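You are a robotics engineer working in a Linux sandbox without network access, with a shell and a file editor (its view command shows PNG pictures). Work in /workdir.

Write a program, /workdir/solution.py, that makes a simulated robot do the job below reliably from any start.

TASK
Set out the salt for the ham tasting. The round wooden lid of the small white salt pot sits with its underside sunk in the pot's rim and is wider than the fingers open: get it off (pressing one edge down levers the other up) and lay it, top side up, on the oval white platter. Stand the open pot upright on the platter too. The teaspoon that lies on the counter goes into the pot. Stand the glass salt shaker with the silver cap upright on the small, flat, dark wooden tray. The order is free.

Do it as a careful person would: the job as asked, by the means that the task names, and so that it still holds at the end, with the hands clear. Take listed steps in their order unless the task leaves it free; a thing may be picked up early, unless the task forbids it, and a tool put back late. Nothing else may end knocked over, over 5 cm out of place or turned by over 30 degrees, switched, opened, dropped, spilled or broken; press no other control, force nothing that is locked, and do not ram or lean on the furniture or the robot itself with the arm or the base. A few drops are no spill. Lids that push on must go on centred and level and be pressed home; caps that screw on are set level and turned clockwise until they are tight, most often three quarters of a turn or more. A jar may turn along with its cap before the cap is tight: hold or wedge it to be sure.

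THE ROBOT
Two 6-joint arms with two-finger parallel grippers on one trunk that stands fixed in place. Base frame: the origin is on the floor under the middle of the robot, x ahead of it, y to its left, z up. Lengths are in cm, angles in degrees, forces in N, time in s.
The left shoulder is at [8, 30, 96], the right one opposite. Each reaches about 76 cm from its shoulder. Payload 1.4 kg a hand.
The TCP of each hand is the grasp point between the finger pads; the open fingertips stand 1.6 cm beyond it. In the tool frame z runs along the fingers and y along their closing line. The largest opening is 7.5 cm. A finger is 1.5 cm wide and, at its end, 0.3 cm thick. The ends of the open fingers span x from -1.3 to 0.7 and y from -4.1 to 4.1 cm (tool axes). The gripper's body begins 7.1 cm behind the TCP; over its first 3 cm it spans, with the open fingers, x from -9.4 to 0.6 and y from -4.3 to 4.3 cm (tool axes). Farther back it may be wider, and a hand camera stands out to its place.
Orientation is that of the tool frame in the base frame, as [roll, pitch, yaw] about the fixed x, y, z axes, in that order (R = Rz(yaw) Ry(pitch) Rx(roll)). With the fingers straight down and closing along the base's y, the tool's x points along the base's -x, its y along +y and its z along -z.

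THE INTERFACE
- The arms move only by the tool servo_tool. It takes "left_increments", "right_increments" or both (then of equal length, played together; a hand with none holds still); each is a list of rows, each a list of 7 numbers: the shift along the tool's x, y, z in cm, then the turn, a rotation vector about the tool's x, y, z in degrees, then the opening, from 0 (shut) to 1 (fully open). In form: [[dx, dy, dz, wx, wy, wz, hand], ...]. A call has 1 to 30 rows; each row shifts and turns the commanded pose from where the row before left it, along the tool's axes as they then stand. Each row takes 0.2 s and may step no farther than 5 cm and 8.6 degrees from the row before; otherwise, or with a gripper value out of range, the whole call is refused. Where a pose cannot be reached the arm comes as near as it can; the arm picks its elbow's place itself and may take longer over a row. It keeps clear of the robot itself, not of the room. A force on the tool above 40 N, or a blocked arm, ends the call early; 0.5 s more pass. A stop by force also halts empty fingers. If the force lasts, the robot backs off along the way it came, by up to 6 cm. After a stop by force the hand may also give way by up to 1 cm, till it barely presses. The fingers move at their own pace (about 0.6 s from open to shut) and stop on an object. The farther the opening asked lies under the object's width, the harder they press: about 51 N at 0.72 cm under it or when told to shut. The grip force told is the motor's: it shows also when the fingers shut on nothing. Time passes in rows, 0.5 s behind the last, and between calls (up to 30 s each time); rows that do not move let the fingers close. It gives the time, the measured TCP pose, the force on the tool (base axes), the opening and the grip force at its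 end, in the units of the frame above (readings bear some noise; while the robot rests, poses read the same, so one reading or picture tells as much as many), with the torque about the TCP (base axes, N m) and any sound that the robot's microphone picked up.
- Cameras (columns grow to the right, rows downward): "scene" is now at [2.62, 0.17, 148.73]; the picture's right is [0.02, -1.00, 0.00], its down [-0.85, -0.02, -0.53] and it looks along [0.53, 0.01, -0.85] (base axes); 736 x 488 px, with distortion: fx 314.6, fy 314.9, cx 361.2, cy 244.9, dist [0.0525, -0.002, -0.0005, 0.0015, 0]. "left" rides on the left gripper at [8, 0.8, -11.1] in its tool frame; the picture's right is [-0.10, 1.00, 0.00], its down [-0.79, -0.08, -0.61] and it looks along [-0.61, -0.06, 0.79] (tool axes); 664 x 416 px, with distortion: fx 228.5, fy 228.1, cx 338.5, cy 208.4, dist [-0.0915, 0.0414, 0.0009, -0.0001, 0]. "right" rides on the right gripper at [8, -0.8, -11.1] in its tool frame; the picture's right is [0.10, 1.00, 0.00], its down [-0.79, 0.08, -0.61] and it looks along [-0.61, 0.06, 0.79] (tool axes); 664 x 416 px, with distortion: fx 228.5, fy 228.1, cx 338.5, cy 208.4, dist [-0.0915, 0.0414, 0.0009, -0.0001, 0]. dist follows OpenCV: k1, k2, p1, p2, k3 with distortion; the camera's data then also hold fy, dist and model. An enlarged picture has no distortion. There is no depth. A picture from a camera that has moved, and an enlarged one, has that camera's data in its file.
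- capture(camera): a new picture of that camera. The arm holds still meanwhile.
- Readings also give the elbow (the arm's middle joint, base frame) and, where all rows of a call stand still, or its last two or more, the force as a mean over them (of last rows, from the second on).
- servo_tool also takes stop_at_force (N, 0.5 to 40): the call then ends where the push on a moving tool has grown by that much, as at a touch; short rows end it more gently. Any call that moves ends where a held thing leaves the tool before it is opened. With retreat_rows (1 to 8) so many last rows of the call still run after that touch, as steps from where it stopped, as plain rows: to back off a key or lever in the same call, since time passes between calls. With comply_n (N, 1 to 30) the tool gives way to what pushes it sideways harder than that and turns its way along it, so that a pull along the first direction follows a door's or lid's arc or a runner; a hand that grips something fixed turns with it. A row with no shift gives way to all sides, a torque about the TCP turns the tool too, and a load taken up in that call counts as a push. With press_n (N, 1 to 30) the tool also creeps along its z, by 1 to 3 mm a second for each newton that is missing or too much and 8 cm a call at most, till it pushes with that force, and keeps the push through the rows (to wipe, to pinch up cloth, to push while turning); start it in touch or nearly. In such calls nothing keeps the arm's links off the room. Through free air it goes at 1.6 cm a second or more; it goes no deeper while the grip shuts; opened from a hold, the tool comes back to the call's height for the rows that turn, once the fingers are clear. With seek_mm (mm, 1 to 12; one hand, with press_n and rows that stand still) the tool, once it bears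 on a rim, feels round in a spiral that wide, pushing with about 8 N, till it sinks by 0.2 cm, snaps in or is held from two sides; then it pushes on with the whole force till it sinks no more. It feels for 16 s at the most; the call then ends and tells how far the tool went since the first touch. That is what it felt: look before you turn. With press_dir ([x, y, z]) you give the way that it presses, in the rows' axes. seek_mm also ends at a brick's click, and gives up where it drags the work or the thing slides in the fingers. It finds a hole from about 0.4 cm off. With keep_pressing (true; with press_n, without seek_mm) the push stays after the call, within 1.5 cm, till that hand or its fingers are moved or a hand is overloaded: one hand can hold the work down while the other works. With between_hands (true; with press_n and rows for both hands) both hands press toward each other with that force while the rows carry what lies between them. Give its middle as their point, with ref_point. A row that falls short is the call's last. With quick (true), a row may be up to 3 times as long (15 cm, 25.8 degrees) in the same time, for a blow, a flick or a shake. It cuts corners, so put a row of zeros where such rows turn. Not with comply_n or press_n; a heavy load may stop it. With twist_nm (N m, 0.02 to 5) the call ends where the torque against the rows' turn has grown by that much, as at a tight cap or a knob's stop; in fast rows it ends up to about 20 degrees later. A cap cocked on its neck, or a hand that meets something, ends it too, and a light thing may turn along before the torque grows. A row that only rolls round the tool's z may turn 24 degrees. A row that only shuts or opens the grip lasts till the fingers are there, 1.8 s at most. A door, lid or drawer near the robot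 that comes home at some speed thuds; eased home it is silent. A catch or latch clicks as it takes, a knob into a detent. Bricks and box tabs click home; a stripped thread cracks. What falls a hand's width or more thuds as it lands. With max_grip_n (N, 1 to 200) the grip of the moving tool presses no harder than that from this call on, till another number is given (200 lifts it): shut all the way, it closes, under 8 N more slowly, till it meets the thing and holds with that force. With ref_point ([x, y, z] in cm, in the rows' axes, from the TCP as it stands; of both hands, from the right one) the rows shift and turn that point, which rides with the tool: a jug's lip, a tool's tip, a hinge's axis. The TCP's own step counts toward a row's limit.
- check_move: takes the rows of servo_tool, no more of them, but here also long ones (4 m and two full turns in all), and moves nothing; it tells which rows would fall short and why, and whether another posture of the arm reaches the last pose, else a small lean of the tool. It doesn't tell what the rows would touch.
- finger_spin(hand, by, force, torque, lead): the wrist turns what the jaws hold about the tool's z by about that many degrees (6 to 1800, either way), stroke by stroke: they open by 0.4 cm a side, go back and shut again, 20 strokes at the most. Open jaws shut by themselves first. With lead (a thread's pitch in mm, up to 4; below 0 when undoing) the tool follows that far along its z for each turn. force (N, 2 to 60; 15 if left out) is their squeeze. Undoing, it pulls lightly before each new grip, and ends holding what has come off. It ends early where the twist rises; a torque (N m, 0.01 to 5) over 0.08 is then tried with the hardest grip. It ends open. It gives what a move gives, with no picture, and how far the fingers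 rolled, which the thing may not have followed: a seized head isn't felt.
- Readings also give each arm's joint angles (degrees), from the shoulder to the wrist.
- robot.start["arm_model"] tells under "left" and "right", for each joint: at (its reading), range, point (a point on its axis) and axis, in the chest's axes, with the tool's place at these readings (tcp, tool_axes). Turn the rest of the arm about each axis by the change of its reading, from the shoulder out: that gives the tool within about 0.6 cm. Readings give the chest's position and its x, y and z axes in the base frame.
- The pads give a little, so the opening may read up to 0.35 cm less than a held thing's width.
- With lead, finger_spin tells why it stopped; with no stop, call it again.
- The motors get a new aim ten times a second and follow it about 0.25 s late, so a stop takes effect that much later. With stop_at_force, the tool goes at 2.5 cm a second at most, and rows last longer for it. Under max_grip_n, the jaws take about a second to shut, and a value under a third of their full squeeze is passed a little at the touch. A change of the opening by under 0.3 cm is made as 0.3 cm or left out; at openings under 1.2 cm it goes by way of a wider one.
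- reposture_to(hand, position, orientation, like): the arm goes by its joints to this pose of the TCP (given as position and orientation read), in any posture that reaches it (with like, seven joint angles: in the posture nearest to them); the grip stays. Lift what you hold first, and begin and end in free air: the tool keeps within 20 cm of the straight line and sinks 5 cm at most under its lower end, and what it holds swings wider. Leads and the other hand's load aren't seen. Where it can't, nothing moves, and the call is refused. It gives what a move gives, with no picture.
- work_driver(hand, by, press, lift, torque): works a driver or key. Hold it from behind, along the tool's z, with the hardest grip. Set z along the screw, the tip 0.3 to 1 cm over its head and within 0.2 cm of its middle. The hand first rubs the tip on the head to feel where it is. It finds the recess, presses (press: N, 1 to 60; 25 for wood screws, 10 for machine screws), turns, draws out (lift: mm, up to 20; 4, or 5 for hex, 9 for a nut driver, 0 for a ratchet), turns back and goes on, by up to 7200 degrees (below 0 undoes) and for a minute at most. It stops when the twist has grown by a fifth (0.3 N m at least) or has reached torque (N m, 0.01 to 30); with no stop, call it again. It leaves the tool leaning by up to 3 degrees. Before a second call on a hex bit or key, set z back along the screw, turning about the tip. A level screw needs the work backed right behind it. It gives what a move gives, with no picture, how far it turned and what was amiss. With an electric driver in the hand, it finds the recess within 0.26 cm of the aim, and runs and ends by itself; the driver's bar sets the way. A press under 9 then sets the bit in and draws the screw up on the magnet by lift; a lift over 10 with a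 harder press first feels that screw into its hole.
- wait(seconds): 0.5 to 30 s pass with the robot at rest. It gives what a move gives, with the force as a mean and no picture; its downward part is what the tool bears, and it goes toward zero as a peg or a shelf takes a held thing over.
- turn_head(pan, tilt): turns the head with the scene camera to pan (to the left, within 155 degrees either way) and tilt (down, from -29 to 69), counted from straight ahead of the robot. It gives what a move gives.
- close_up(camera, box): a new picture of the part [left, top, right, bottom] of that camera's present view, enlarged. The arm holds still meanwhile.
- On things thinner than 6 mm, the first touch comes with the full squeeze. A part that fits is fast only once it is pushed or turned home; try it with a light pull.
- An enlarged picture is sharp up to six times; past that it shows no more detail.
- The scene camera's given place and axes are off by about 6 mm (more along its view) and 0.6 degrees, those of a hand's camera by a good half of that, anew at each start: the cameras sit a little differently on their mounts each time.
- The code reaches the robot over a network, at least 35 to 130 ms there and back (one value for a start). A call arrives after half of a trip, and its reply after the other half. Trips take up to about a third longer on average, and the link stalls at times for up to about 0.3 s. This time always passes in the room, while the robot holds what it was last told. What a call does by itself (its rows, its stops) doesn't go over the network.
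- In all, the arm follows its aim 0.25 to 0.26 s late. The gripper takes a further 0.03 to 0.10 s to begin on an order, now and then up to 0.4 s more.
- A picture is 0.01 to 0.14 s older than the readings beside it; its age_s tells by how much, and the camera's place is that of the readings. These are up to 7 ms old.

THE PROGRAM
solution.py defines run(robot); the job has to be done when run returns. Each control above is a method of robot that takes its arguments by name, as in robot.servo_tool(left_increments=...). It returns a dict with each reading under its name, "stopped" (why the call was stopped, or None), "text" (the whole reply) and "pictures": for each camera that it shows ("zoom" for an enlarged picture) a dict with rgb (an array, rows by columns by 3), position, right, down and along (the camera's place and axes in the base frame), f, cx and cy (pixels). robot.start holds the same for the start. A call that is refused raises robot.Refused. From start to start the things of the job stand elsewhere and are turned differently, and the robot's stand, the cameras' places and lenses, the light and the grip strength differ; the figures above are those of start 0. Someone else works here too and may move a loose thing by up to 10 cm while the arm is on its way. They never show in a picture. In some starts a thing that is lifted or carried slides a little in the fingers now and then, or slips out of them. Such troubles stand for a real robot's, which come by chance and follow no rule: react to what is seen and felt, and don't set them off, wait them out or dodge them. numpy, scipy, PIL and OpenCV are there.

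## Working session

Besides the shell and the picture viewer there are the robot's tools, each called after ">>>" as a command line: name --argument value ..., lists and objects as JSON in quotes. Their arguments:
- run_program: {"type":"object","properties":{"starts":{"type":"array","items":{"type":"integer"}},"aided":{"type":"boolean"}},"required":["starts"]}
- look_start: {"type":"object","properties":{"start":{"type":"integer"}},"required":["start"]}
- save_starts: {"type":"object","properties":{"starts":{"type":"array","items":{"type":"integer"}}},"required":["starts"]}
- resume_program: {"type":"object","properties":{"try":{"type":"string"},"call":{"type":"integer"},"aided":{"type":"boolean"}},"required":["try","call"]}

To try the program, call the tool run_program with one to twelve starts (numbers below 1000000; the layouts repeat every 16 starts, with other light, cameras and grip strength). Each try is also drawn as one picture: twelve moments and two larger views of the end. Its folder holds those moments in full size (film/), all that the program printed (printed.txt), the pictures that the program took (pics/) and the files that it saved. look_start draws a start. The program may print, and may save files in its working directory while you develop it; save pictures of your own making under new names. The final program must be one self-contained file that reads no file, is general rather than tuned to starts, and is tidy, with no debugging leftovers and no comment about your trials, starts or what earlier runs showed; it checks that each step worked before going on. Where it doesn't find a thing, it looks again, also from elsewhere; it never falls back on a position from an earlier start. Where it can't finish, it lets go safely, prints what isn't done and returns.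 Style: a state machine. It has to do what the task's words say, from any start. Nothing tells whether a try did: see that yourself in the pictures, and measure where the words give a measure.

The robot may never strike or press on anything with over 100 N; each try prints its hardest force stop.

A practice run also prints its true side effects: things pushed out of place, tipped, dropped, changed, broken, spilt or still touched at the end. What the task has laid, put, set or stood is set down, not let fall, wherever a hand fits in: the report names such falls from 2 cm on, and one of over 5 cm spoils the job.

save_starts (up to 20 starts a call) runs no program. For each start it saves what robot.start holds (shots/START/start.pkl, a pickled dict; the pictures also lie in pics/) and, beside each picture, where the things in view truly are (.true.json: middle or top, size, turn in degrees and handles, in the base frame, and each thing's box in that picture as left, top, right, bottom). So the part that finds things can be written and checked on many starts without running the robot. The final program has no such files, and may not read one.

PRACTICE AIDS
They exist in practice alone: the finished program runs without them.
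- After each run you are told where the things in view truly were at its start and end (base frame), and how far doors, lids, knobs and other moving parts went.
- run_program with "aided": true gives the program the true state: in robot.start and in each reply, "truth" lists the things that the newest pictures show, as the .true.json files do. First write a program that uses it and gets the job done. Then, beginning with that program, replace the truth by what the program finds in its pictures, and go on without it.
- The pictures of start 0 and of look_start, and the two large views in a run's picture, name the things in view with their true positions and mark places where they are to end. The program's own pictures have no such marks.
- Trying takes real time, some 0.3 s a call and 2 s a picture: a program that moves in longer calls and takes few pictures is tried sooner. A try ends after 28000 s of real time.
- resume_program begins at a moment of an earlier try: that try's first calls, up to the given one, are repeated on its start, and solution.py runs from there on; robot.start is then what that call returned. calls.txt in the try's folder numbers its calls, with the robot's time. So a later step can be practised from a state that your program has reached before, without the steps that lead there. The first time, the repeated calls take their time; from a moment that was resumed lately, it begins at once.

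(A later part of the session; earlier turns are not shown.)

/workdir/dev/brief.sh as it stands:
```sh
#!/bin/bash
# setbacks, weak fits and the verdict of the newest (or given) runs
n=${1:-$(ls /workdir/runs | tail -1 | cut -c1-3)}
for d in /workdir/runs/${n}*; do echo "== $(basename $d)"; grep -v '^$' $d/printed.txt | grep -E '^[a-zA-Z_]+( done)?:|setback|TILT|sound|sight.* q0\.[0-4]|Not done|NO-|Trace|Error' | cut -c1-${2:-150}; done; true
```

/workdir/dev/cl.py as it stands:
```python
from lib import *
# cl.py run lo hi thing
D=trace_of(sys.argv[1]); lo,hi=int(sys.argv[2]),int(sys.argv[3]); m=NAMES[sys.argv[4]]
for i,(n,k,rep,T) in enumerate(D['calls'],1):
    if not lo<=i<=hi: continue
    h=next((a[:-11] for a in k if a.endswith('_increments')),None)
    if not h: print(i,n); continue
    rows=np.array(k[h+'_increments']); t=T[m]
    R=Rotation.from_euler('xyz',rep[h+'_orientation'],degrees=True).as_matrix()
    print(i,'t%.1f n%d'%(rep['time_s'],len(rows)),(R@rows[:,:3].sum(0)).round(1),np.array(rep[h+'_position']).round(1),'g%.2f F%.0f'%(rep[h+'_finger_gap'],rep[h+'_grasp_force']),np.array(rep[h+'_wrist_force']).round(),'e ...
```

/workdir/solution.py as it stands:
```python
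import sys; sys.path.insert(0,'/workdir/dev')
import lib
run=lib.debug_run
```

```bash
cd /workdir/dev; ./brief.sh 030 150 | uniq -w 12 | head -40; grep -v '^$' ../runs/030_start70/printed.txt | grep -v '^      bowl' | head -14 | cut -c1-200; python cl.py 030_start70 20 38 shaker | cut -c1-150; python - <<'E'
from lib import *
cv2.imwrite('/tmp/a.png',cv2.imread('../runs/030_start70/seq.png')[:444])
E
```

```text
== 030_start64
take_spoon: the left arm stopped: stopped in row 4 (left hand): the held thing left the tool; the commanded pose is now the measured one
  setback t190 c114 tcp [38.11 -3.67 93.75] lag [0. 0. 0.] gap 0.00 poon [39.5 -2.3 90.7] t13
dip_spoon: the left arm stopped: stopped in row 7 (left hand): the held thing left the tool; the commanded pose is now the measured one
  setback t246 c143 tcp [37.61 -3.6  96.88] lag [0. 0. 0.] gap 0.00 poon [38.7 -3.  90.7] t18
take_spoon: the left arm stopped: stopped in row 5 (left hand): the held thing left the tool; the commanded pose is now the measured one
  setback t303 c175 tcp [37.09 -4.03 93.97] lag [0. 0. 0.] gap 0.00 poon [38.3 -3.2 90.7] t5
== 030_start69
  TILT c25 aker [ 42.5 -32.8  92.3] t90 gaps 7.51 0.00
stand_shaker: the right arm stopped: stopped in row 5 (right hand): the held thing left the tool; the commanded pose is now the measured one
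  setback t55 c25 tcp [ 54.42 -30.85 102.59] lag [0. 0. 0.] gap 0.00 aker [ 42.5 -32.8  92.3] t90
  TILT c26 aker [ 42.2 -38.9  92.3] t90 gaps 7.51 7.51
  TILT c27 aker [ 42.2 -38.9  92.3] t90 gaps 7.51 7.51
  TILT c28 aker [ 42.2 -38.9  92.3] t90 gaps 7.51 7.51
  TILT c30 aker [ 42.2 -38.9  92.3] t90 gaps 7.51 7.51
  TILT c33 aker [ 42.2 -38.9  92.3] t90 gaps 7.51 7.51
survey t71 c35 plat 0.96 shak 0.28- pot 0.92 spoo 0.97 tray 0.94 plat 0.96 shak 0.23- pot 0.91 spoo 0.94 tray 0.98 plat 1.00 shak 0.31- pot 0.18- pot 
  TILT c36 aker [ 42.2 -38.9  92.3] t90 gaps 4.00 7.51
  TILT c38 aker [ 42.2 -38.9  92.3] t90 gaps 4.00 7.51
  TILT c39 aker [ 42.2 -38.9  92.3] t90 gaps 4.00 7.51
  TILT c41 aker [ 42.2 -38.9  92.3] t90 gaps 4.00 7.51
  TILT c42 aker [ 42.2 -38.9  92.3] t90 gaps 4.00 7.51
  TILT c43 aker [ 42.2 -38.9  92.3] t90 gaps 4.00 7.51
  TILT c44 aker [ 42.2 -38.9  92.3] t90 gaps 4.00 7.51
  TILT c45 aker [ 42.2 -38.9  92.3] t90 gaps 4.00 7.51
  TILT c46 aker [ 42.2 -38.9  92.3] t90 gaps 4.00 7.51
  TILT c47 aker [ 42.2 -38.9  92.3] t90 gaps 4.00 7.51
  TILT c48 aker [ 42.2 -38.9  92.3] t90 gaps 4.00 7.51
  TILT c49 aker [ 42.2 -38.9  92.3] t90 gaps 1.52 7.51
  TILT c50 aker [ 42.2 -38.9  92.3] t90 gaps 1.52 7.51
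  TILT c51 aker [ 42.2 -38.9  92.3] t90 gaps 1.52 7.51
  TILT c53 aker [ 42.2 -38.9  92.3] t90 gaps 1.52 7.51
  TILT c54 aker [ 42.2 -38.9  92.3] t90 gaps 1.52 7.51
  TILT c55 aker [ 42.2 -38.9  92.3] t90 gaps 1.52 7.51
  TILT c56 aker [ 42.2 -38.9  92.3] t90 gaps 1.52 7.51
  TILT c58 aker [ 42.2 -38.9  92.3] t90 gaps 1.52 7.51
  TILT c59 aker [ 42.2 -38.9  92.3] t90 gaps 1.52 7.51
  TILT c60 aker [ 42.2 -38.9  92.3] t90 gaps 1.52 7.51
  TILT c61 aker [ 42.2 -38.9  92.3] t90 gaps 1.52 7.51
  TILT c62 aker [ 42.2 -38.9  92.3] t90 gaps 1.52 7.51
survey t16 c11 plat 0.99 plat 0.99 shak 0.99 pot 0.91 spoo 0.99 tray 0.91 | err 0.8 0.7 0.5 1.0 0.8/1 1.0
  sight shaker t38 c13 q0.76 d [-1.11 -0.74 -1.19] rot [-2.  3. -0.] gap 7.51 aker [ 42.4 -26.2  96.1] t0
  sight shaker t42 c16 q0.72 d [-0.06  0.02 -0.01] rot [-0.  1.  0.] gap 7.51 aker [ 42.4 -26.2  96.1] t0
  held shaker t51 c22 q0.90 d [ 0.03 -0.02  0.12] rot [-0. -0. -0.] gap 4.33 -> [ 42.1 -26.3  97.8] t2 aker [ 41.6 -26.3  97.9] t3
  held shaker t53 c24 q0.78 d [-0.11 -0.01  0.28] rot [-0.  2.  0.] gap 4.33 -> [ 48.6 -28.5  99.6] t4 aker [ 47.9 -28.5  99.8] t2
  TILT c25 aker [ 42.5 -32.8  92.3] t90 gaps 7.51 0.00
stand_shaker: the right arm stopped: stopped in row 5 (right hand): the held thing left the tool; the commanded pose is now the measured one
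  setback t55 c25 tcp [ 54.42 -30.85 102.59] lag [0. 0. 0.] gap 0.00 aker [ 42.5 -32.8  92.3] t90
  TILT c26 aker [ 42.2 -38.9  92.3] t90 gaps 7.51 7.51
  TILT c27 aker [ 42.2 -38.9  92.3] t90 gaps 7.51 7.51
  TILT c28 aker [ 42.2 -38.9  92.3] t90 gaps 7.51 7.51
  TILT c30 aker [ 42.2 -38.9  92.3] t90 gaps 7.51 7.51
  TILT c33 aker [ 42.2 -38.9  92.3] t90 gaps 7.51 7.51
survey t71 c35 plat 0.96 shak 0.28- pot 0.92 spoo 0.97 tray 0.94 plat 0.96 shak 0.23- pot 0.91 spoo 0.94 tray 0.98 plat 1.00 shak 0.31- pot 0.18- pot 0.23- lid 0.20- spoo 0.92 tray 0.94 | err 0.9 0.7 
20 t49.5 n4 [-0.1 -0.   1.8] [ 41.8 -26.5  97.6] g4.33 F60 [-1.  0. -4.] el120 [ 41.6 -26.3  96.6] t3 y138.0  
21 t50.7 n3 [0.1 0.  1.4] [ 41.8 -26.4  98.9] g4.33 F60 [ 3.  0. -5.] el118 [ 41.6 -26.3  97.9] t3 y138.0  
22 capture
23 t52.6 n5 [ 6.2 -2.6  1.1] [ 48.1 -28.7 100.8] g4.33 F60 [-6.  0. -5.] el102 [ 47.9 -28.5  99.8] t2 y135.0  
24 capture
25 t55.4 n5 [ 5.3 -2.6 -0.1] [ 54.  -31.  101.7] g0.00 F43 [1. 1. 0.] el87 [ 42.5 -32.8  92.3] t90 y87.0 stopped in row 5 (right hand): the held thing
26 t58.0 n7 [0. 0. 0.] [ 54.  -31.  101.7] g7.51 F0 [ 0.  0. -1.] el87 [ 42.2 -38.9  92.3] t90 y-92.0  
27 t60.5 n9 [-6.6  0.1  6.1] [ 47.5 -30.9 107.4] g7.51 F0 [ 1.  0. -1.] el89 [ 42.2 -38.9  92.3] t90 y-92.0  
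28 t64.7 n18 [-35.5   0.3   0.7] [ 18.8 -48.  109.8] g7.51 F0 [2. 1. 1.] el111 [ 42.2 -38.9  92.3] t90 y-92.0  
29 close_up
30 turn_head
31 capture
32 close_up
33 turn_head
34 capture
35 close_up
36 t80.6 n30 [ -9.9 -26.4 -29.5] [35.7 16.1 99.6] g4.00 F0 [ 1. -2.  1.] el156 [ 42.2 -38.9  92.3] t90 y-92.0  
37 capture
38 t82.3 n2 [ 1.5 -1.  -0.6] [37.1 15.1 98.7] g4.00 F0 [-1. -2.  1.] el156 [ 42.2 -38.9  92.3] t90 y-92.0  
```

View /tmp/a.png

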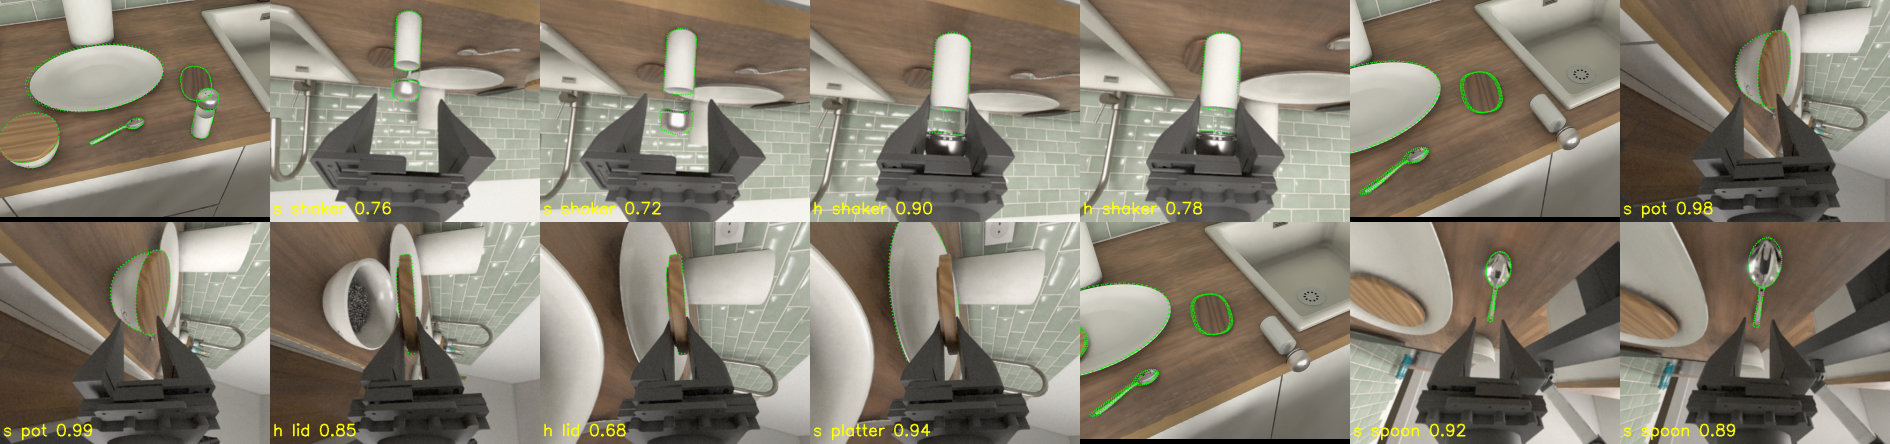

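```bash
cd /workdir/dev; wc -l src/*; cat build.py; cat stub.sh; cat src/g_job.py
```

```text
   93 src/a_geometry.py
   66 src/b2_shapes.py
  121 src/b_arm.py
  178 src/c_view.py
  187 src/d_hand.py
  205 src/e_plan.py
  154 src/f_head.py
  301 src/g_job.py
 1305 total
import glob,re,sys
HEAD='''"""Sets out the salt: the shaker onto the tray, the lid and the open pot onto the platter, the spoon into the pot.

The head camera finds the things by fitting their outlines. Before each grasp and each setting down, the hand's
camera measures the arm against the thing itself. After every step the counter is surveyed anew, and the next
state is chosen from what is seen there.
"""
'''
text=''.join(open(f).read() for f in sorted(glob.glob('/workdir/dev/src/*.py')))
text=''.join(l for l in text.splitlines(True) if not re.match(r'\s*trace(_head)?\(',l))
open('/workdir/solution.py','w').write(HEAD+text)
open('/workdir/dev/built.py','w').write(HEAD+text)
print(len(text.splitlines()),'lines; longest',max(map(len,text.splitlines())))
printf "import sys; sys.path.insert(0,'/workdir/dev')\nimport lib\nrun=lib.debug_run\n" > /workdir/solution.py
# ---------------------------------------------------------------- the job

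SNUGLY = [0.4, 0.2, 0.4, 3, 5, 3]
GRIP_WIDTHS = {"shaker": (3.6, 5.0), "lid": (0.8, 2.2), "spoon": (0.08, 1.3), "pot": (0.2, 1.8)}
SLIDES = {"shaker": 4.5, "pot": 1.5}  # how far these can slide down and still be held
TRIES = 5


class Job:
    """The state machine: every state is a method that returns the next one."""

    def __init__(self, robot):
        self.robot = robot
        self.arms = {hand: Arm(robot, hand) for hand in SIDE}
        self.head = Head(robot)
        self.things = {}
        self.tries = dict.fromkeys(GRIP_WIDTHS, 0)
        self.opening = FULL_GAP
        self.task = self.arm = self.plan = self.holding = self.held = self.home = None

    def run(self):
        fallbacks = {self.raise_hands: self.survey, self.put_back: self.set_down, self.set_down: self.withdraw,
                     self.withdraw: self.park, self.park: self.survey, self.survey: self.report}
        state = self.raise_hands
        while state:
            try:
                state = state()
            except (Setback, self.robot.Refused) as trouble:
                print(f"{state.__name__}: {trouble}")
                trace("setback", self.task, None, None, None, 0, None, self)
                state = fallbacks.get(state, self.put_back)

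    # ------------------------------------------------------------ shared moves

    def shape(self, name, eye):
        if name == "pot":
            return CLOSED_POT if lid_on_pot(self.things) else open_pot(eye)
        return {"lid": LID, "shaker": SHAKER, "spoon": STEEL_SPOON if self.holding else SPOON, "tray": TRAY,
                "platter": PLATTER}[name]

    def posts(self, *without):
        return posts_of(self.things, self.holding, *without)

    def sight(self, name, least, doubt=0.45):
        """Looks at a thing from the hand and takes the arm's bearings from it; tells whether it was there."""
        view, known = self.arm.look(), self.things[name]
        if self.holding:
            self.check_load(view)
        if name == "tray":
            view.keep_wood(known @ oval(17, 12, 0))
        shape = self.shape(name, known.inverse() @ view.camera.p)
        seen, share = view.find_known(shape, known, doubt)
        trace("sight", name, view, shape, seen, share, known, self)
        if share >= least:
            self.arm.align(seen, known)
        return share >= least

    def approach(self, name, least, opening, stages):
        """Brings the empty hand up to a thing by stages, with a look before each."""
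        self.opening = opening
        self.arm.travel(stages[0], self.posts(), opening)
        for index, stage in enumerate(stages[1:]):
            if not self.sight(name, least, 0.35 if index else 1.0):
                raise Setback(f"the {name} is not where it was seen")
            self.arm.go(stage, within=0.15)

    def take(self, pose=None):
        """Shuts the fingers on the thing, which has this pose, and lifts it."""
        self.arm.grip(0)
        self.holding, self.held = self.task, self.arm.pose.inverse() @ (pose or self.things[self.task])
        if self.task == "lid":
            self.held.p[1] = -0.8 * np.sign(self.held.R[1, 2])
        self.home = self.arm.reading @ self.held
        self.check_grip()
        self.arm.bear([self.arm.here.moved(2 * UP)], 0.6)
        self.check_load(self.arm.look())

    def check_grip(self):
        narrowest, widest = GRIP_WIDTHS[self.holding]
        if not narrowest < self.arm.gap < widest:
            raise Setback(f"the {self.holding} is not in the fingers")

    def load(self):
        """The shape of what the hand holds, in the tool frame."""
        return [(self.held @ points, tint) for points, tint in self.shape(self.holding, np.zeros(3))]

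    def check_load(self, view):
        """Sees how the load sits in the fingers, and leaves it out of the view."""
        self.check_grip()
        camera, view.camera = view.camera, self.arm.pose.inverse() @ view.camera
        slid, share = view.fit(self.load(), ORIGIN, SNUGLY)
        if share < 0.85 and self.holding in SLIDES:
            slides = [Pose(-drop * self.arm.pose.R[2], rotation(turn)) for turn in lattice((5, 15, 5), 5)
                      for drop in np.arange(0, SLIDES[self.holding] + 1, 1.5)]
            other, better = view.find(self.load(), slides, (0.9, 0, 0.9), SNUGLY, 6, 0.3)
            if better > share + 0.08:
                slid, share = other, better
        trace("held", self.holding, view, self.load(), slid, share, ORIGIN, self)
        if share > 0.58:
            self.held = slid @ self.held
        view.hide(self.load(), ORIGIN)
        view.camera = camera

    def steady(self):
        """Whether the load still sits in the fingers as it did."""
        before = self.held
        self.check_grip()
        if self.holding in SLIDES:
            self.check_load(self.arm.look())
        distance, angle = before.apart(self.held)
        return distance < 1.0 and angle < 10

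    def carry(self, goal, above=0.0):
        """Carries the load until the hand is above the pose that the goal gives; plans anew when the load slides."""
        for _ in range(TRIES):
            points = np.vstack([points[::3] for points, _ in self.load()])
            if self.arm.carry(goal().moved(above * UP), self.posts(), points, self.holding == "pot", self.steady):
                return
        raise Setback(f"the {self.holding} keeps sliding")

    def at_home(self):
        """The hand's pose with which the load is where it was taken."""
        return self.arm.freed(self.home @ self.held.inverse())

    def bring_to(self, name, least, lookout):
        """Carries the load to where the hand sees the thing that is to take it; finds that anew if it has moved."""
        self.carry(lookout)
        if not self.sight(name, least):
            self.carry(self.at_home, 3.0)
            found = self.head.survey(self.things, [name])
            if name not in found:
                raise Setback(f"the {name} is not to be seen")
            self.things[name] = found[name]
            self.carry(lookout)
            self.sight(name, least)

    def standing_on(self, spot, planned):
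        """The hand's pose, near the planned one, with which the load stands upright on the spot."""
        hand = self.arm.hand
        R = spin(2, outward(hand, spot) - outward(hand, (planned @ self.held).p)) @ planned.R
        axis = np.cross(R @ self.held.R[:, 2], UP)
        for share in (1, 0.7, 0.4, 0):
            righted = rotation(share * np.degrees(axis)) @ R
            pose = Pose(spot - righted @ self.held.p, righted)
            if ease(hand, [pose, pose.moved(5 * UP)], self.arm.gap, self.posts("tray", "spoon")) > 0.15:
                break
        return pose

    def let_go(self):
        self.arm.grip(self.opening)
        if self.holding:
            self.things[self.holding], self.holding = self.arm.pose @ self.held, None

    # ------------------------------------------------------------ states

    def raise_hands(self):
        for hand, arm in self.arms.items():
            clear = [min(arm.aim.p[0], 28) - 2, arm.aim.p[1], COUNTER + 18]
            arm.follow([Pose(clear, tool(outward(hand, arm.aim.p) / 2, 60))], 3, 6)
            arm.park([])
            arm.look()
        return self.survey

    def park(self):
        self.arm.park(self.posts())
        return self.survey

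    def survey(self):
        """Looks over the counter and picks the next thing to do; what keeps failing is tried later and differently."""
        self.things = self.head.survey(self.things)
        trace("survey", None, None, None, None, 0, None, self)
        steps = {"shaker": (plan_shaker, self.take_shaker), "lid": (plan_lid, self.take_lid),
                 "spoon": (plan_spoon, self.take_spoon), "pot": (plan_pot, self.take_pot)}
        for name in sorted(undone(self.things), key=lambda name: self.tries[name] // 3):
            if self.tries[name] < TRIES and ready_for(name, self.things):
                planner, state = steps[name]
                self.plan = planner(self.things, max(0, self.tries[name] - 1))[1]
                if self.plan:
                    self.task, self.arm = name, self.arms[self.plan[0]]
                    self.tries[name] += 1
                    return state
        return self.report

    def report(self):
        left = undone(self.things).values()
        print("Not done: " + "; ".join(left) if left else "The salt is set out.")

    def take_shaker(self):
        grasp = self.plan[1]
        self.approach("shaker", 0.52, FULL_GAP, [grasp.backed(9), grasp.backed(4), grasp])
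        self.take()
        return self.stand_shaker

    def stand_shaker(self):
        def place():
            return self.standing_on(self.things["tray"].p + TRAY_TOP * UP, self.plan[2])

        self.bring_to("tray", 0.6, lambda: place().moved(2.2 * UP - 4 * level(bearing(place().R[:, 2]))))
        if not self.arm.lower(place(), 1.8):
            raise Setback("nothing bears the shaker")
        self.arm.shift(0.4 * UP)
        return self.withdraw

    def take_lid(self):
        """Slides the lower fingertip up the pot's wall, levers the lid's near edge up and grips it."""
        _, roll, heading, _, _ = self.plan
        foot, ahead = self.things["pot"].p, level(heading)

        def at(radius, height, pitch=HOOK_PITCH, gap=LID_GAP):
            return lid_pose(foot, heading, pitch, roll, radius, height, gap)

        self.approach("pot", 0.66, LID_GAP, [at(11, 7), at(8.2, 5.2), at(7.0, 4.9)])
        self.arm.follow([at(5.5, 4.9)], 0.4)
        self.arm.follow([at(5.5, 7.3)], 0.25)
        self.arm.follow([at(2.6, 7.3)], 0.35)
        self.arm.follow([at(2.6, 7.6, LID_PITCH)], 0.35, 2.5)
        self.take(Pose(foot + 0.6 * ahead + 7.3 * UP, spin(2, heading) @ spin(1, LID_PITCH)))
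        return self.lay_lid

    def lay_lid(self):
        """Sets the lid's far edge down, then eases the near one down the withdrawing finger."""
        _, roll, _, heading, end = self.plan

        def spot():
            return platter_spot(self.things["platter"], end, LID_OFF_MIDDLE)

        def place():
            R = tool(heading, LID_PITCH, roll)
            return Pose(spot() + 1.7 * UP - R @ self.held.p, R)

        self.bring_to("platter", 0.55, lambda: place().moved(4 * UP - 5 * level(heading)))
        self.arm.lower(place(), 0.5, within=0.4)
        self.arm.grip(LID_GAP)
        self.holding, middle = None, spot()
        for pitch, radius, height in ((30, 4.4, 1.0), (LEAVE_PITCH, 5.4, 0.4), (LEAVE_PITCH, 7.6, 1.0), (LEAVE_PITCH, 12, 7)):
            self.arm.follow([lid_pose(middle, heading, pitch, roll, radius, height)], 0.4 if radius < 10 else 1.0, 2.5)
        self.things["lid"] = Pose(middle)
        return self.park

    def take_spoon(self):
        _, grasp, _, gap = self.plan
        self.approach("spoon", 0.65, gap, [grasp.backed(6), grasp.moved(2.8 * UP), grasp.moved(2.6 * UP)])
        self.arm.lower(grasp, 1.8, 0.7)
        self.arm.shift(0.5 * UP)
        self.take()
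        return self.dip_spoon

    def dip_spoon(self):
        dip = self.plan[2]

        def place():
            return spoon_dipped(self.things["pot"].p, *dip) @ self.held.inverse()

        self.bring_to("pot", 0.52, lambda: place().moved(6 * UP + 3 * level(dip[0])))
        self.arm.lower(place(), 0.6, 0.4)
        return self.withdraw

    def take_pot(self):
        grasp = self.plan[1]
        stages = [grasp.backed(9).moved(UP), grasp.backed(6).moved(2 * UP), grasp.moved(4.6 * UP)]
        self.approach("pot", 0.62, POT_GAP, stages)
        self.arm.go(grasp.moved(2.2 * UP), 0.7, 0.3)
        self.arm.go(grasp, 0.5, 0.3)
        self.take()
        return self.stand_pot

    def stand_pot(self):
        def place():
            return self.standing_on(pot_spot(self.things), self.plan[2])

        self.bring_to("platter", 0.55, lambda: place().moved(5 * UP - 8 * level(bearing(place().R[:, 2]))))
        self.carry(place, 2.6)
        if not self.arm.lower(place(), 2.0, 1.3, 0.7):
            raise Setback("nothing bears the pot")
        return self.withdraw

    def put_back(self):
        """After a setback, returns a thing that is still held to where it was taken."""
        if not self.holding or self.arm.gap < GRIP_WIDTHS[self.holding][0]:
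            return self.withdraw
        self.carry(self.at_home, 2.6)
        self.arm.lower(self.at_home(), 1.5)
        return self.withdraw

    def set_down(self):
        """Lowers a thing that cannot be put back until something bears it."""
        if self.arm.gap > GRIP_WIDTHS[self.holding][0]:
            self.arm.lower(self.arm.here.moved(-2.6 * UP), 15)
        return self.withdraw

    def withdraw(self):
        """Opens the fingers and takes them off the thing."""
        self.let_go()
        ahead = self.arm.aim.R[:, 2]
        clear = self.arm.aim.moved({"lid": -5 * level(bearing(ahead)), "pot": 4.6 * UP}.get(self.task, -3 * ahead))
        self.arm.follow([clear, clear.backed(6 if self.task == "shaker" else 4)], 1.0)
        return self.park


def run(robot):
    Job(robot).run()
```

```bash
cd /workdir/dev; cat src/a_geometry.py src/b2_shapes.py src/b_arm.py
```

```text
import itertools
import math

import cv2
import numpy as np
from scipy.spatial.transform import Rotation

UP = np.array([0.0, 0.0, 1.0])
COUNTER = 90.0


# ---------------------------------------------------------------- geometry

def unit(v):
    return v / np.linalg.norm(v)


def level(degrees):
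    """The level unit vector with this bearing."""
    a = math.radians(degrees)
    return np.array([math.cos(a), math.sin(a), 0.0])


def bearing(v):
    return math.degrees(math.atan2(v[1], v[0]))


def wrap(degrees):
    return (degrees + 180) % 360 - 180


def spin(axis, degrees):
    """The rotation about the x (0), y (1) or z (2) axis."""
    c, s = math.cos(math.radians(degrees)), math.sin(math.radians(degrees))
    i, j = (axis + 1) % 3, (axis + 2) % 3
    R = np.eye(3)
    R[i, i], R[i, j], R[j, i], R[j, j] = c, -s, s, c
    return R


def rotation(vector):
    return cv2.Rodrigues(np.radians(np.asarray(vector, float)))[0]


def rotation_vector(R):
    return Rotation.from_matrix(R).as_rotvec(degrees=True)


class Pose:
    def __init__(self, p, R=None):
        self.p = np.array(p, float)
        self.R = np.eye(3) if R is None else R

    def __matmul__(self, other):
        if isinstance(other, Pose):
            return Pose(self.p + self.R @ other.p, self.R @ other.R)
        return self.p + np.asarray(other, float) @ self.R.T

    def inverse(self):
        return Pose(-self.R.T @ self.p, self.R.T)

    def moved(self, shift):
        return Pose(self.p + shift, self.R)

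    def backed(self, distance):
        return self.moved(-distance * self.R[:, 2])

    def toward(self, other, share):
        turn = rotation(share * rotation_vector(self.R.T @ other.R))
        return Pose(self.p + share * (other.p - self.p), self.R @ turn)

    def apart(self, other):
        """Distance and angle to the other pose."""
        cosine = (np.trace(self.R.T @ other.R) - 1) / 2
        return np.linalg.norm(other.p - self.p), math.degrees(math.acos(np.clip(cosine, -1, 1)))

    def tilt(self):
        return math.degrees(math.acos(np.clip(self.R[2, 2], -1, 1)))


ORIGIN = Pose([0, 0, 0])


def between(poses, step, turn):
    """The poses along straight lines through the given ones, without the first."""
    out = []
    for a, b in zip(poses, poses[1:]):
        distance, angle = a.apart(b)
        n = max(1, math.ceil(distance / step), math.ceil(angle / turn))
        out += [a.toward(b, (i + 1) / n) for i in range(n)]
    return out


# ---------------------------------------------------------------- the things

# A tint weighs the steps of lightness, warmth, redness and lightness either way, from inside an outline to outside.
PALE = np.array([1.0, -20.0, 0.0, 0.0])
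WHITE = np.array([0.0, -20.0, 0.0, 6.0])
METAL = np.array([0.0, -22.0, 0.0, 2.0])
STEEL = np.array([0.0, -15.0, 0.0, 4.0])
GREY = np.array([0.0, -15.0, 0.0, 8.0])
GLASS = np.array([4.0, -20.0, 0.0, 0.0])
ORANGE = np.array([0.0, 30.0, 0.0, 1.0])
REDDISH = np.array([0.0, 0.0, 60.0, 5.0])
BLACK = np.array([-4.0, 0.0, 0.0, 0.0])


def oval(length, width, z, x=0.0, power=2.0, count=48):
    a = np.linspace(0, 2 * np.pi, count, endpoint=False)
    c, s = np.cos(a), np.sin(a)
    reach = (np.abs(c) ** power + np.abs(s) ** power) ** (-1 / power)
    return np.c_[x + length / 2 * reach * c, width / 2 * reach * s, np.full(count, z)]


def turned(*profile):
    return np.vstack([oval(2 * radius, 2 * radius, z) for radius, z in profile])


def strip(*sections):
    return np.array([[x, side * width / 2, z] for x, width, z in sections for side in (1, -1)])


THINGS = ("platter", "tray", "shaker", "lid", "spoon", "pot")
# A shape is a list of convex parts (points, tint), the upper ones first. Its origin is the middle of its foot.
POT_RADIUS, POT_HEIGHT, LID_RADIUS, LID_SEAT = 5.9, 6.0, 6.2, 5.6
LID = [(turned((6.11, 0.38), (6.2, 0.52), (6.2, 1.28), (6.0, 1.6)), ORANGE), (turned((5.3, 0), (5.3, 0.4)), ORANGE)]
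POT = [(turned((2.86, 0), (3.84, 0.5), (4.59, 1.2), (5.07, 2.2), (5.65, 3.5), (5.99, 5), (5.91, 6)), WHITE)]
CLOSED_POT = [(LID[0][0] + LID_SEAT * UP, ORANGE)] + POT
PLATTER = [(np.vstack([oval(36, 24.8, 2.7, count=96), oval(35.8, 24.6, 2.5, count=96), oval(19, 13, 0)]), PALE)]
TRAY = [(np.vstack([oval(13.1, 8.2, 0.75, power=2.6), oval(12.85, 7.95, 0.5, power=2.6)]), REDDISH)]
SHAKER = [(turned((2.25, 11.1), (2.23, 12.4), (2.05, 13.3), (1.2, 13.8), (0.3, 14)), STEEL),
          (turned((1.63, 0.32), (2.06, 0.72), (2.06, 8.2)), GLASS)]
SPOON = [(oval(4.54, 2.87, 0.92, x=4.73), METAL), (strip((2.7, 0.52, 1.25), (0.5, 0.45, 1.29)), METAL),
         (strip((0.5, 0.45, 1.29), (-2.5, 0.75, 0.7)), METAL),
         (strip((-2.5, 0.75, 0.7), (-6.6, 0.99, 0.25), (-7, 0.55, 0.25)), METAL)]
STEEL_SPOON = [(points, STEEL) for points, _ in SPOON]
HANDLE = [(points, GREY) for points, _ in SPOON[1:]]
FINGER = [np.array([[0.59, 0, 1.55], [0.59, 0.28, 1.55], [0.8, 0.64, -1.37], [-0.42, 0, 1.55], [-2.03, 0, -0.72]]),
          np.array([[0.8, 0.64, -1.37], [0.84, 2.12, -5.02], [1.33, 1.97, -6.34], [-5.78, 0, -6], [-2.03, 0, -0.72],
                    [0.8, 0, -1.37]])]
PALM = [(np.array(list(itertools.product((-9.4, 1.4), (-7.5, 7.5), (-6.1, -9.0)))), BLACK)]


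def fingers(gap):
    return [((part + [0, gap / 2, 0]) * [1, side, 1], BLACK) for side in (1, -1) for part in FINGER]


def open_pot(eye, radius=3.7, height=1.2, mouth=5.5):
    """The pot with as much of its dark salt as shows over the rim from the eye's place in the pot's frame."""
    def within(points, z, limit):
        crossing = eye + (points - eye) * (z - eye[2]) / (points[:, 2:] - eye[2])
        return points[np.linalg.norm(crossing[:, :2], axis=1) < limit]

    if eye[2] < POT_HEIGHT + 3:
        return POT
    salt = np.vstack([within(turned((radius, height)), POT_HEIGHT, mouth), within(turned((mouth, POT_HEIGHT)), height, radius)])
    return [(salt, BLACK)] + POT if len(salt) > 15 else POT


# ---------------------------------------------------------------- the arms

SIDE = {"left": 1, "right": -1}
FULL_GAP = 7.5
TIP = 1.5
UPPER_ARM, FOREARM, FOREARM_KINK, WRIST_LINK = 26.4, 25.22, 13.76, 7.4
REACH_MARGIN = 0.6
WRIST_IN_TOOL = np.array([-4.4, 0.0, -16.63])
TOOL_AHEAD = np.array([[0.0, 0.0, 1.0], [0.0, 1.0, 0.0], [-1.0, 0.0, 0.0]])
# Joints: swing, shoulder, elbow, wrist pitch, wrist yaw, wrist roll.
JOINT_LOW = np.array([-100.0, -80.0, 14.0, -88.0, -88.0, -118.0])
JOINT_HIGH = np.array([100.0, 118.0, 175.0, 88.0, 88.0, 118.0])
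# Balls (x, y, z, radius) in the tool frame that cover a finger and the rest of the hand.
FINGER_BALLS = np.array([[-0.3, 0.1, 0.7, 0.8], [-0.7, 0.2, -1.5, 1.2], [-1.2, 0.3, -4.0, 1.6],
                         [-4.5, 0.3, -5.3, 1.6], [0.0, 1.0, -5.8, 1.4], [-7.8, 0.8, -6.5, 1.3]])
HAND_BALLS = np.array([[x, y, -8.7, 2.1] for x in (-1.2, -4.4, -7.6) for y in (-2.5, 2.5)]
                      + [[-4.4, 0, -12.5, 3.4], [-4.4, 0, -16.6, 4.0],
                         [2.0, 0, -11.8, 1.0], [5.0, 0, -11.8, 1.0], [8.3, 0, -11.8, 2.0]])


def tool(heading, pitch, roll=0.0):
    """Tool axes for fingers that point along the heading and down by the pitch.

    With no roll they close sideways and the camera is under them.
    """
    return spin(2, heading) @ spin(1, pitch) @ spin(0, roll) @ TOOL_AHEAD


def shoulder(hand):
    return np.array([6.0, 30.0 * SIDE[hand], 96.0])


def joints_at(hand, pose):
    """The joint angles for a tool pose, and the reach in cm that is left over."""
    wrist = pose @ WRIST_IN_TOOL - shoulder(hand)
    swing = bearing(wrist)
    R = spin(2, -swing) @ pose.R
    pitch = math.atan2(-R[2, 2], R[0, 2])
    yaw = math.degrees(math.asin(np.clip(R[1, 2], -1, 1)))
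    roll = math.degrees(math.atan2(R[1, 0], R[1, 1]))
    out = math.hypot(wrist[0], wrist[1]) - 2 - WRIST_LINK * math.cos(pitch)
    up = wrist[2] + WRIST_LINK * math.sin(pitch)
    span = math.hypot(out, up)
    bend = math.acos(np.clip((span ** 2 - UPPER_ARM ** 2 - FOREARM ** 2) / (2 * UPPER_ARM * FOREARM), -1, 1))
    lean = math.atan2(out, up) - math.atan2(FOREARM * math.sin(bend), UPPER_ARM + FOREARM * math.cos(bend))
    lean, elbow = math.degrees(lean), math.degrees(bend) + FOREARM_KINK
    q = np.array([swing, lean, elbow, math.degrees(pitch) - lean - elbow + 90, yaw, roll])
    return q, UPPER_ARM + FOREARM - REACH_MARGIN - span


def arm_points(hand, q):
    """Elbow, end of the forearm and middle of the wrist."""
    angles = np.radians([q[1], q[1] + q[2] - FOREARM_KINK, q[1] + q[2] + q[3]])
    lengths = np.array([UPPER_ARM, FOREARM, WRIST_LINK])
    out, up = 2 + np.cumsum(lengths * np.sin(angles)), np.cumsum(lengths * np.cos(angles))
    return shoulder(hand) + np.outer(out, level(q[0])) + np.outer(up, UP)


def pose_at(hand, q):
    R = spin(2, q[0]) @ spin(1, q[1] + q[2] + q[3] - 90) @ spin(2, q[4]) @ spin(0, q[5]) @ TOOL_AHEAD
    return Pose(arm_points(hand, q)[2] - R @ WRIST_IN_TOOL, R)


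def joint_room(hand, pose):
    """Degrees left to the nearest joint stop; negative where the pose is out of reach."""
    q, spare = joints_at(hand, pose)
    return min(np.min(q - JOINT_LOW), np.min(JOINT_HIGH - q), 4 * spare)


def outward(hand, point):
    return bearing(point - shoulder(hand))


def within_reach(hand, pose):
    """The pose with its tool turned no more than the arm needs to get there."""
    if joint_room(hand, pose) > 1:
        return pose
    roll = np.clip(joints_at(hand, pose)[0][5], -100, 100)
    easy = Pose(pose.p, tool(outward(hand, pose.p), 20, roll))
    turned_poses = (pose.toward(easy, share) for share in np.arange(0.02, 1, 0.02))
    return next((other for other in turned_poses if joint_room(hand, other) > 1), pose)


def balls_at(hand, pose, gap):
    """Centres and radii of balls that cover the arm; the fingers' come first."""
    finger = FINGER_BALLS + [0, gap / 2, 0, 0]
    local = np.vstack([finger, finger * [1, -1, 1, 1], HAND_BALLS])
    elbow, forearm_end, wrist = arm_points(hand, joints_at(hand, pose)[0])
    links = np.vstack([(wrist + forearm_end) / 2, np.linspace(forearm_end, elbow, 7),
                       np.linspace(elbow, shoulder(hand), 6)[1:-1]])
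    return np.vstack([pose @ local[:, :3], links]), np.r_[local[:, 3], np.full(len(links), 4.2)]


def room_around(centres, radii, posts):
    """The least distance from balls to posts (x, y, radius, top)."""
    if not len(posts):
        return np.inf
    posts = np.asarray(posts)[:, None]
    beside = np.linalg.norm(centres[:, :2] - posts[..., :2], axis=-1) - posts[..., 2]
    above = centres[:, 2] - posts[..., 3]
    return np.min(np.hypot(np.maximum(beside, 0), np.maximum(above, 0)) - radii)


def clearance(hand, pose, gap, posts, touching=False, fingers=True):
    """The least distance from the arm to the counter and the posts. Touching fingers may come near the counter."""
    centres, radii = balls_at(hand, pose, gap)
    first = 2 * len(FINGER_BALLS)
    low = (centres[:, 2] - radii)[first if touching or not fingers else 0:]
    part = slice(0 if fingers else first, None)
    return min(np.min(low) - COUNTER, room_around(centres[part], radii[part], posts))


def joint_path(hand, postures):
    """Tool poses along straight lines in joint space, without the first."""
    out = []
    for a, b in zip(postures, postures[1:]):
        n = math.ceil(np.max(np.abs(b - a) * [1.6, 1.6, 1.2, 1, 1, 0.8]) / 5)
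        out += [pose_at(hand, a + (b - a) * (i + 1) / n) for i in range(n)]
    return out
```

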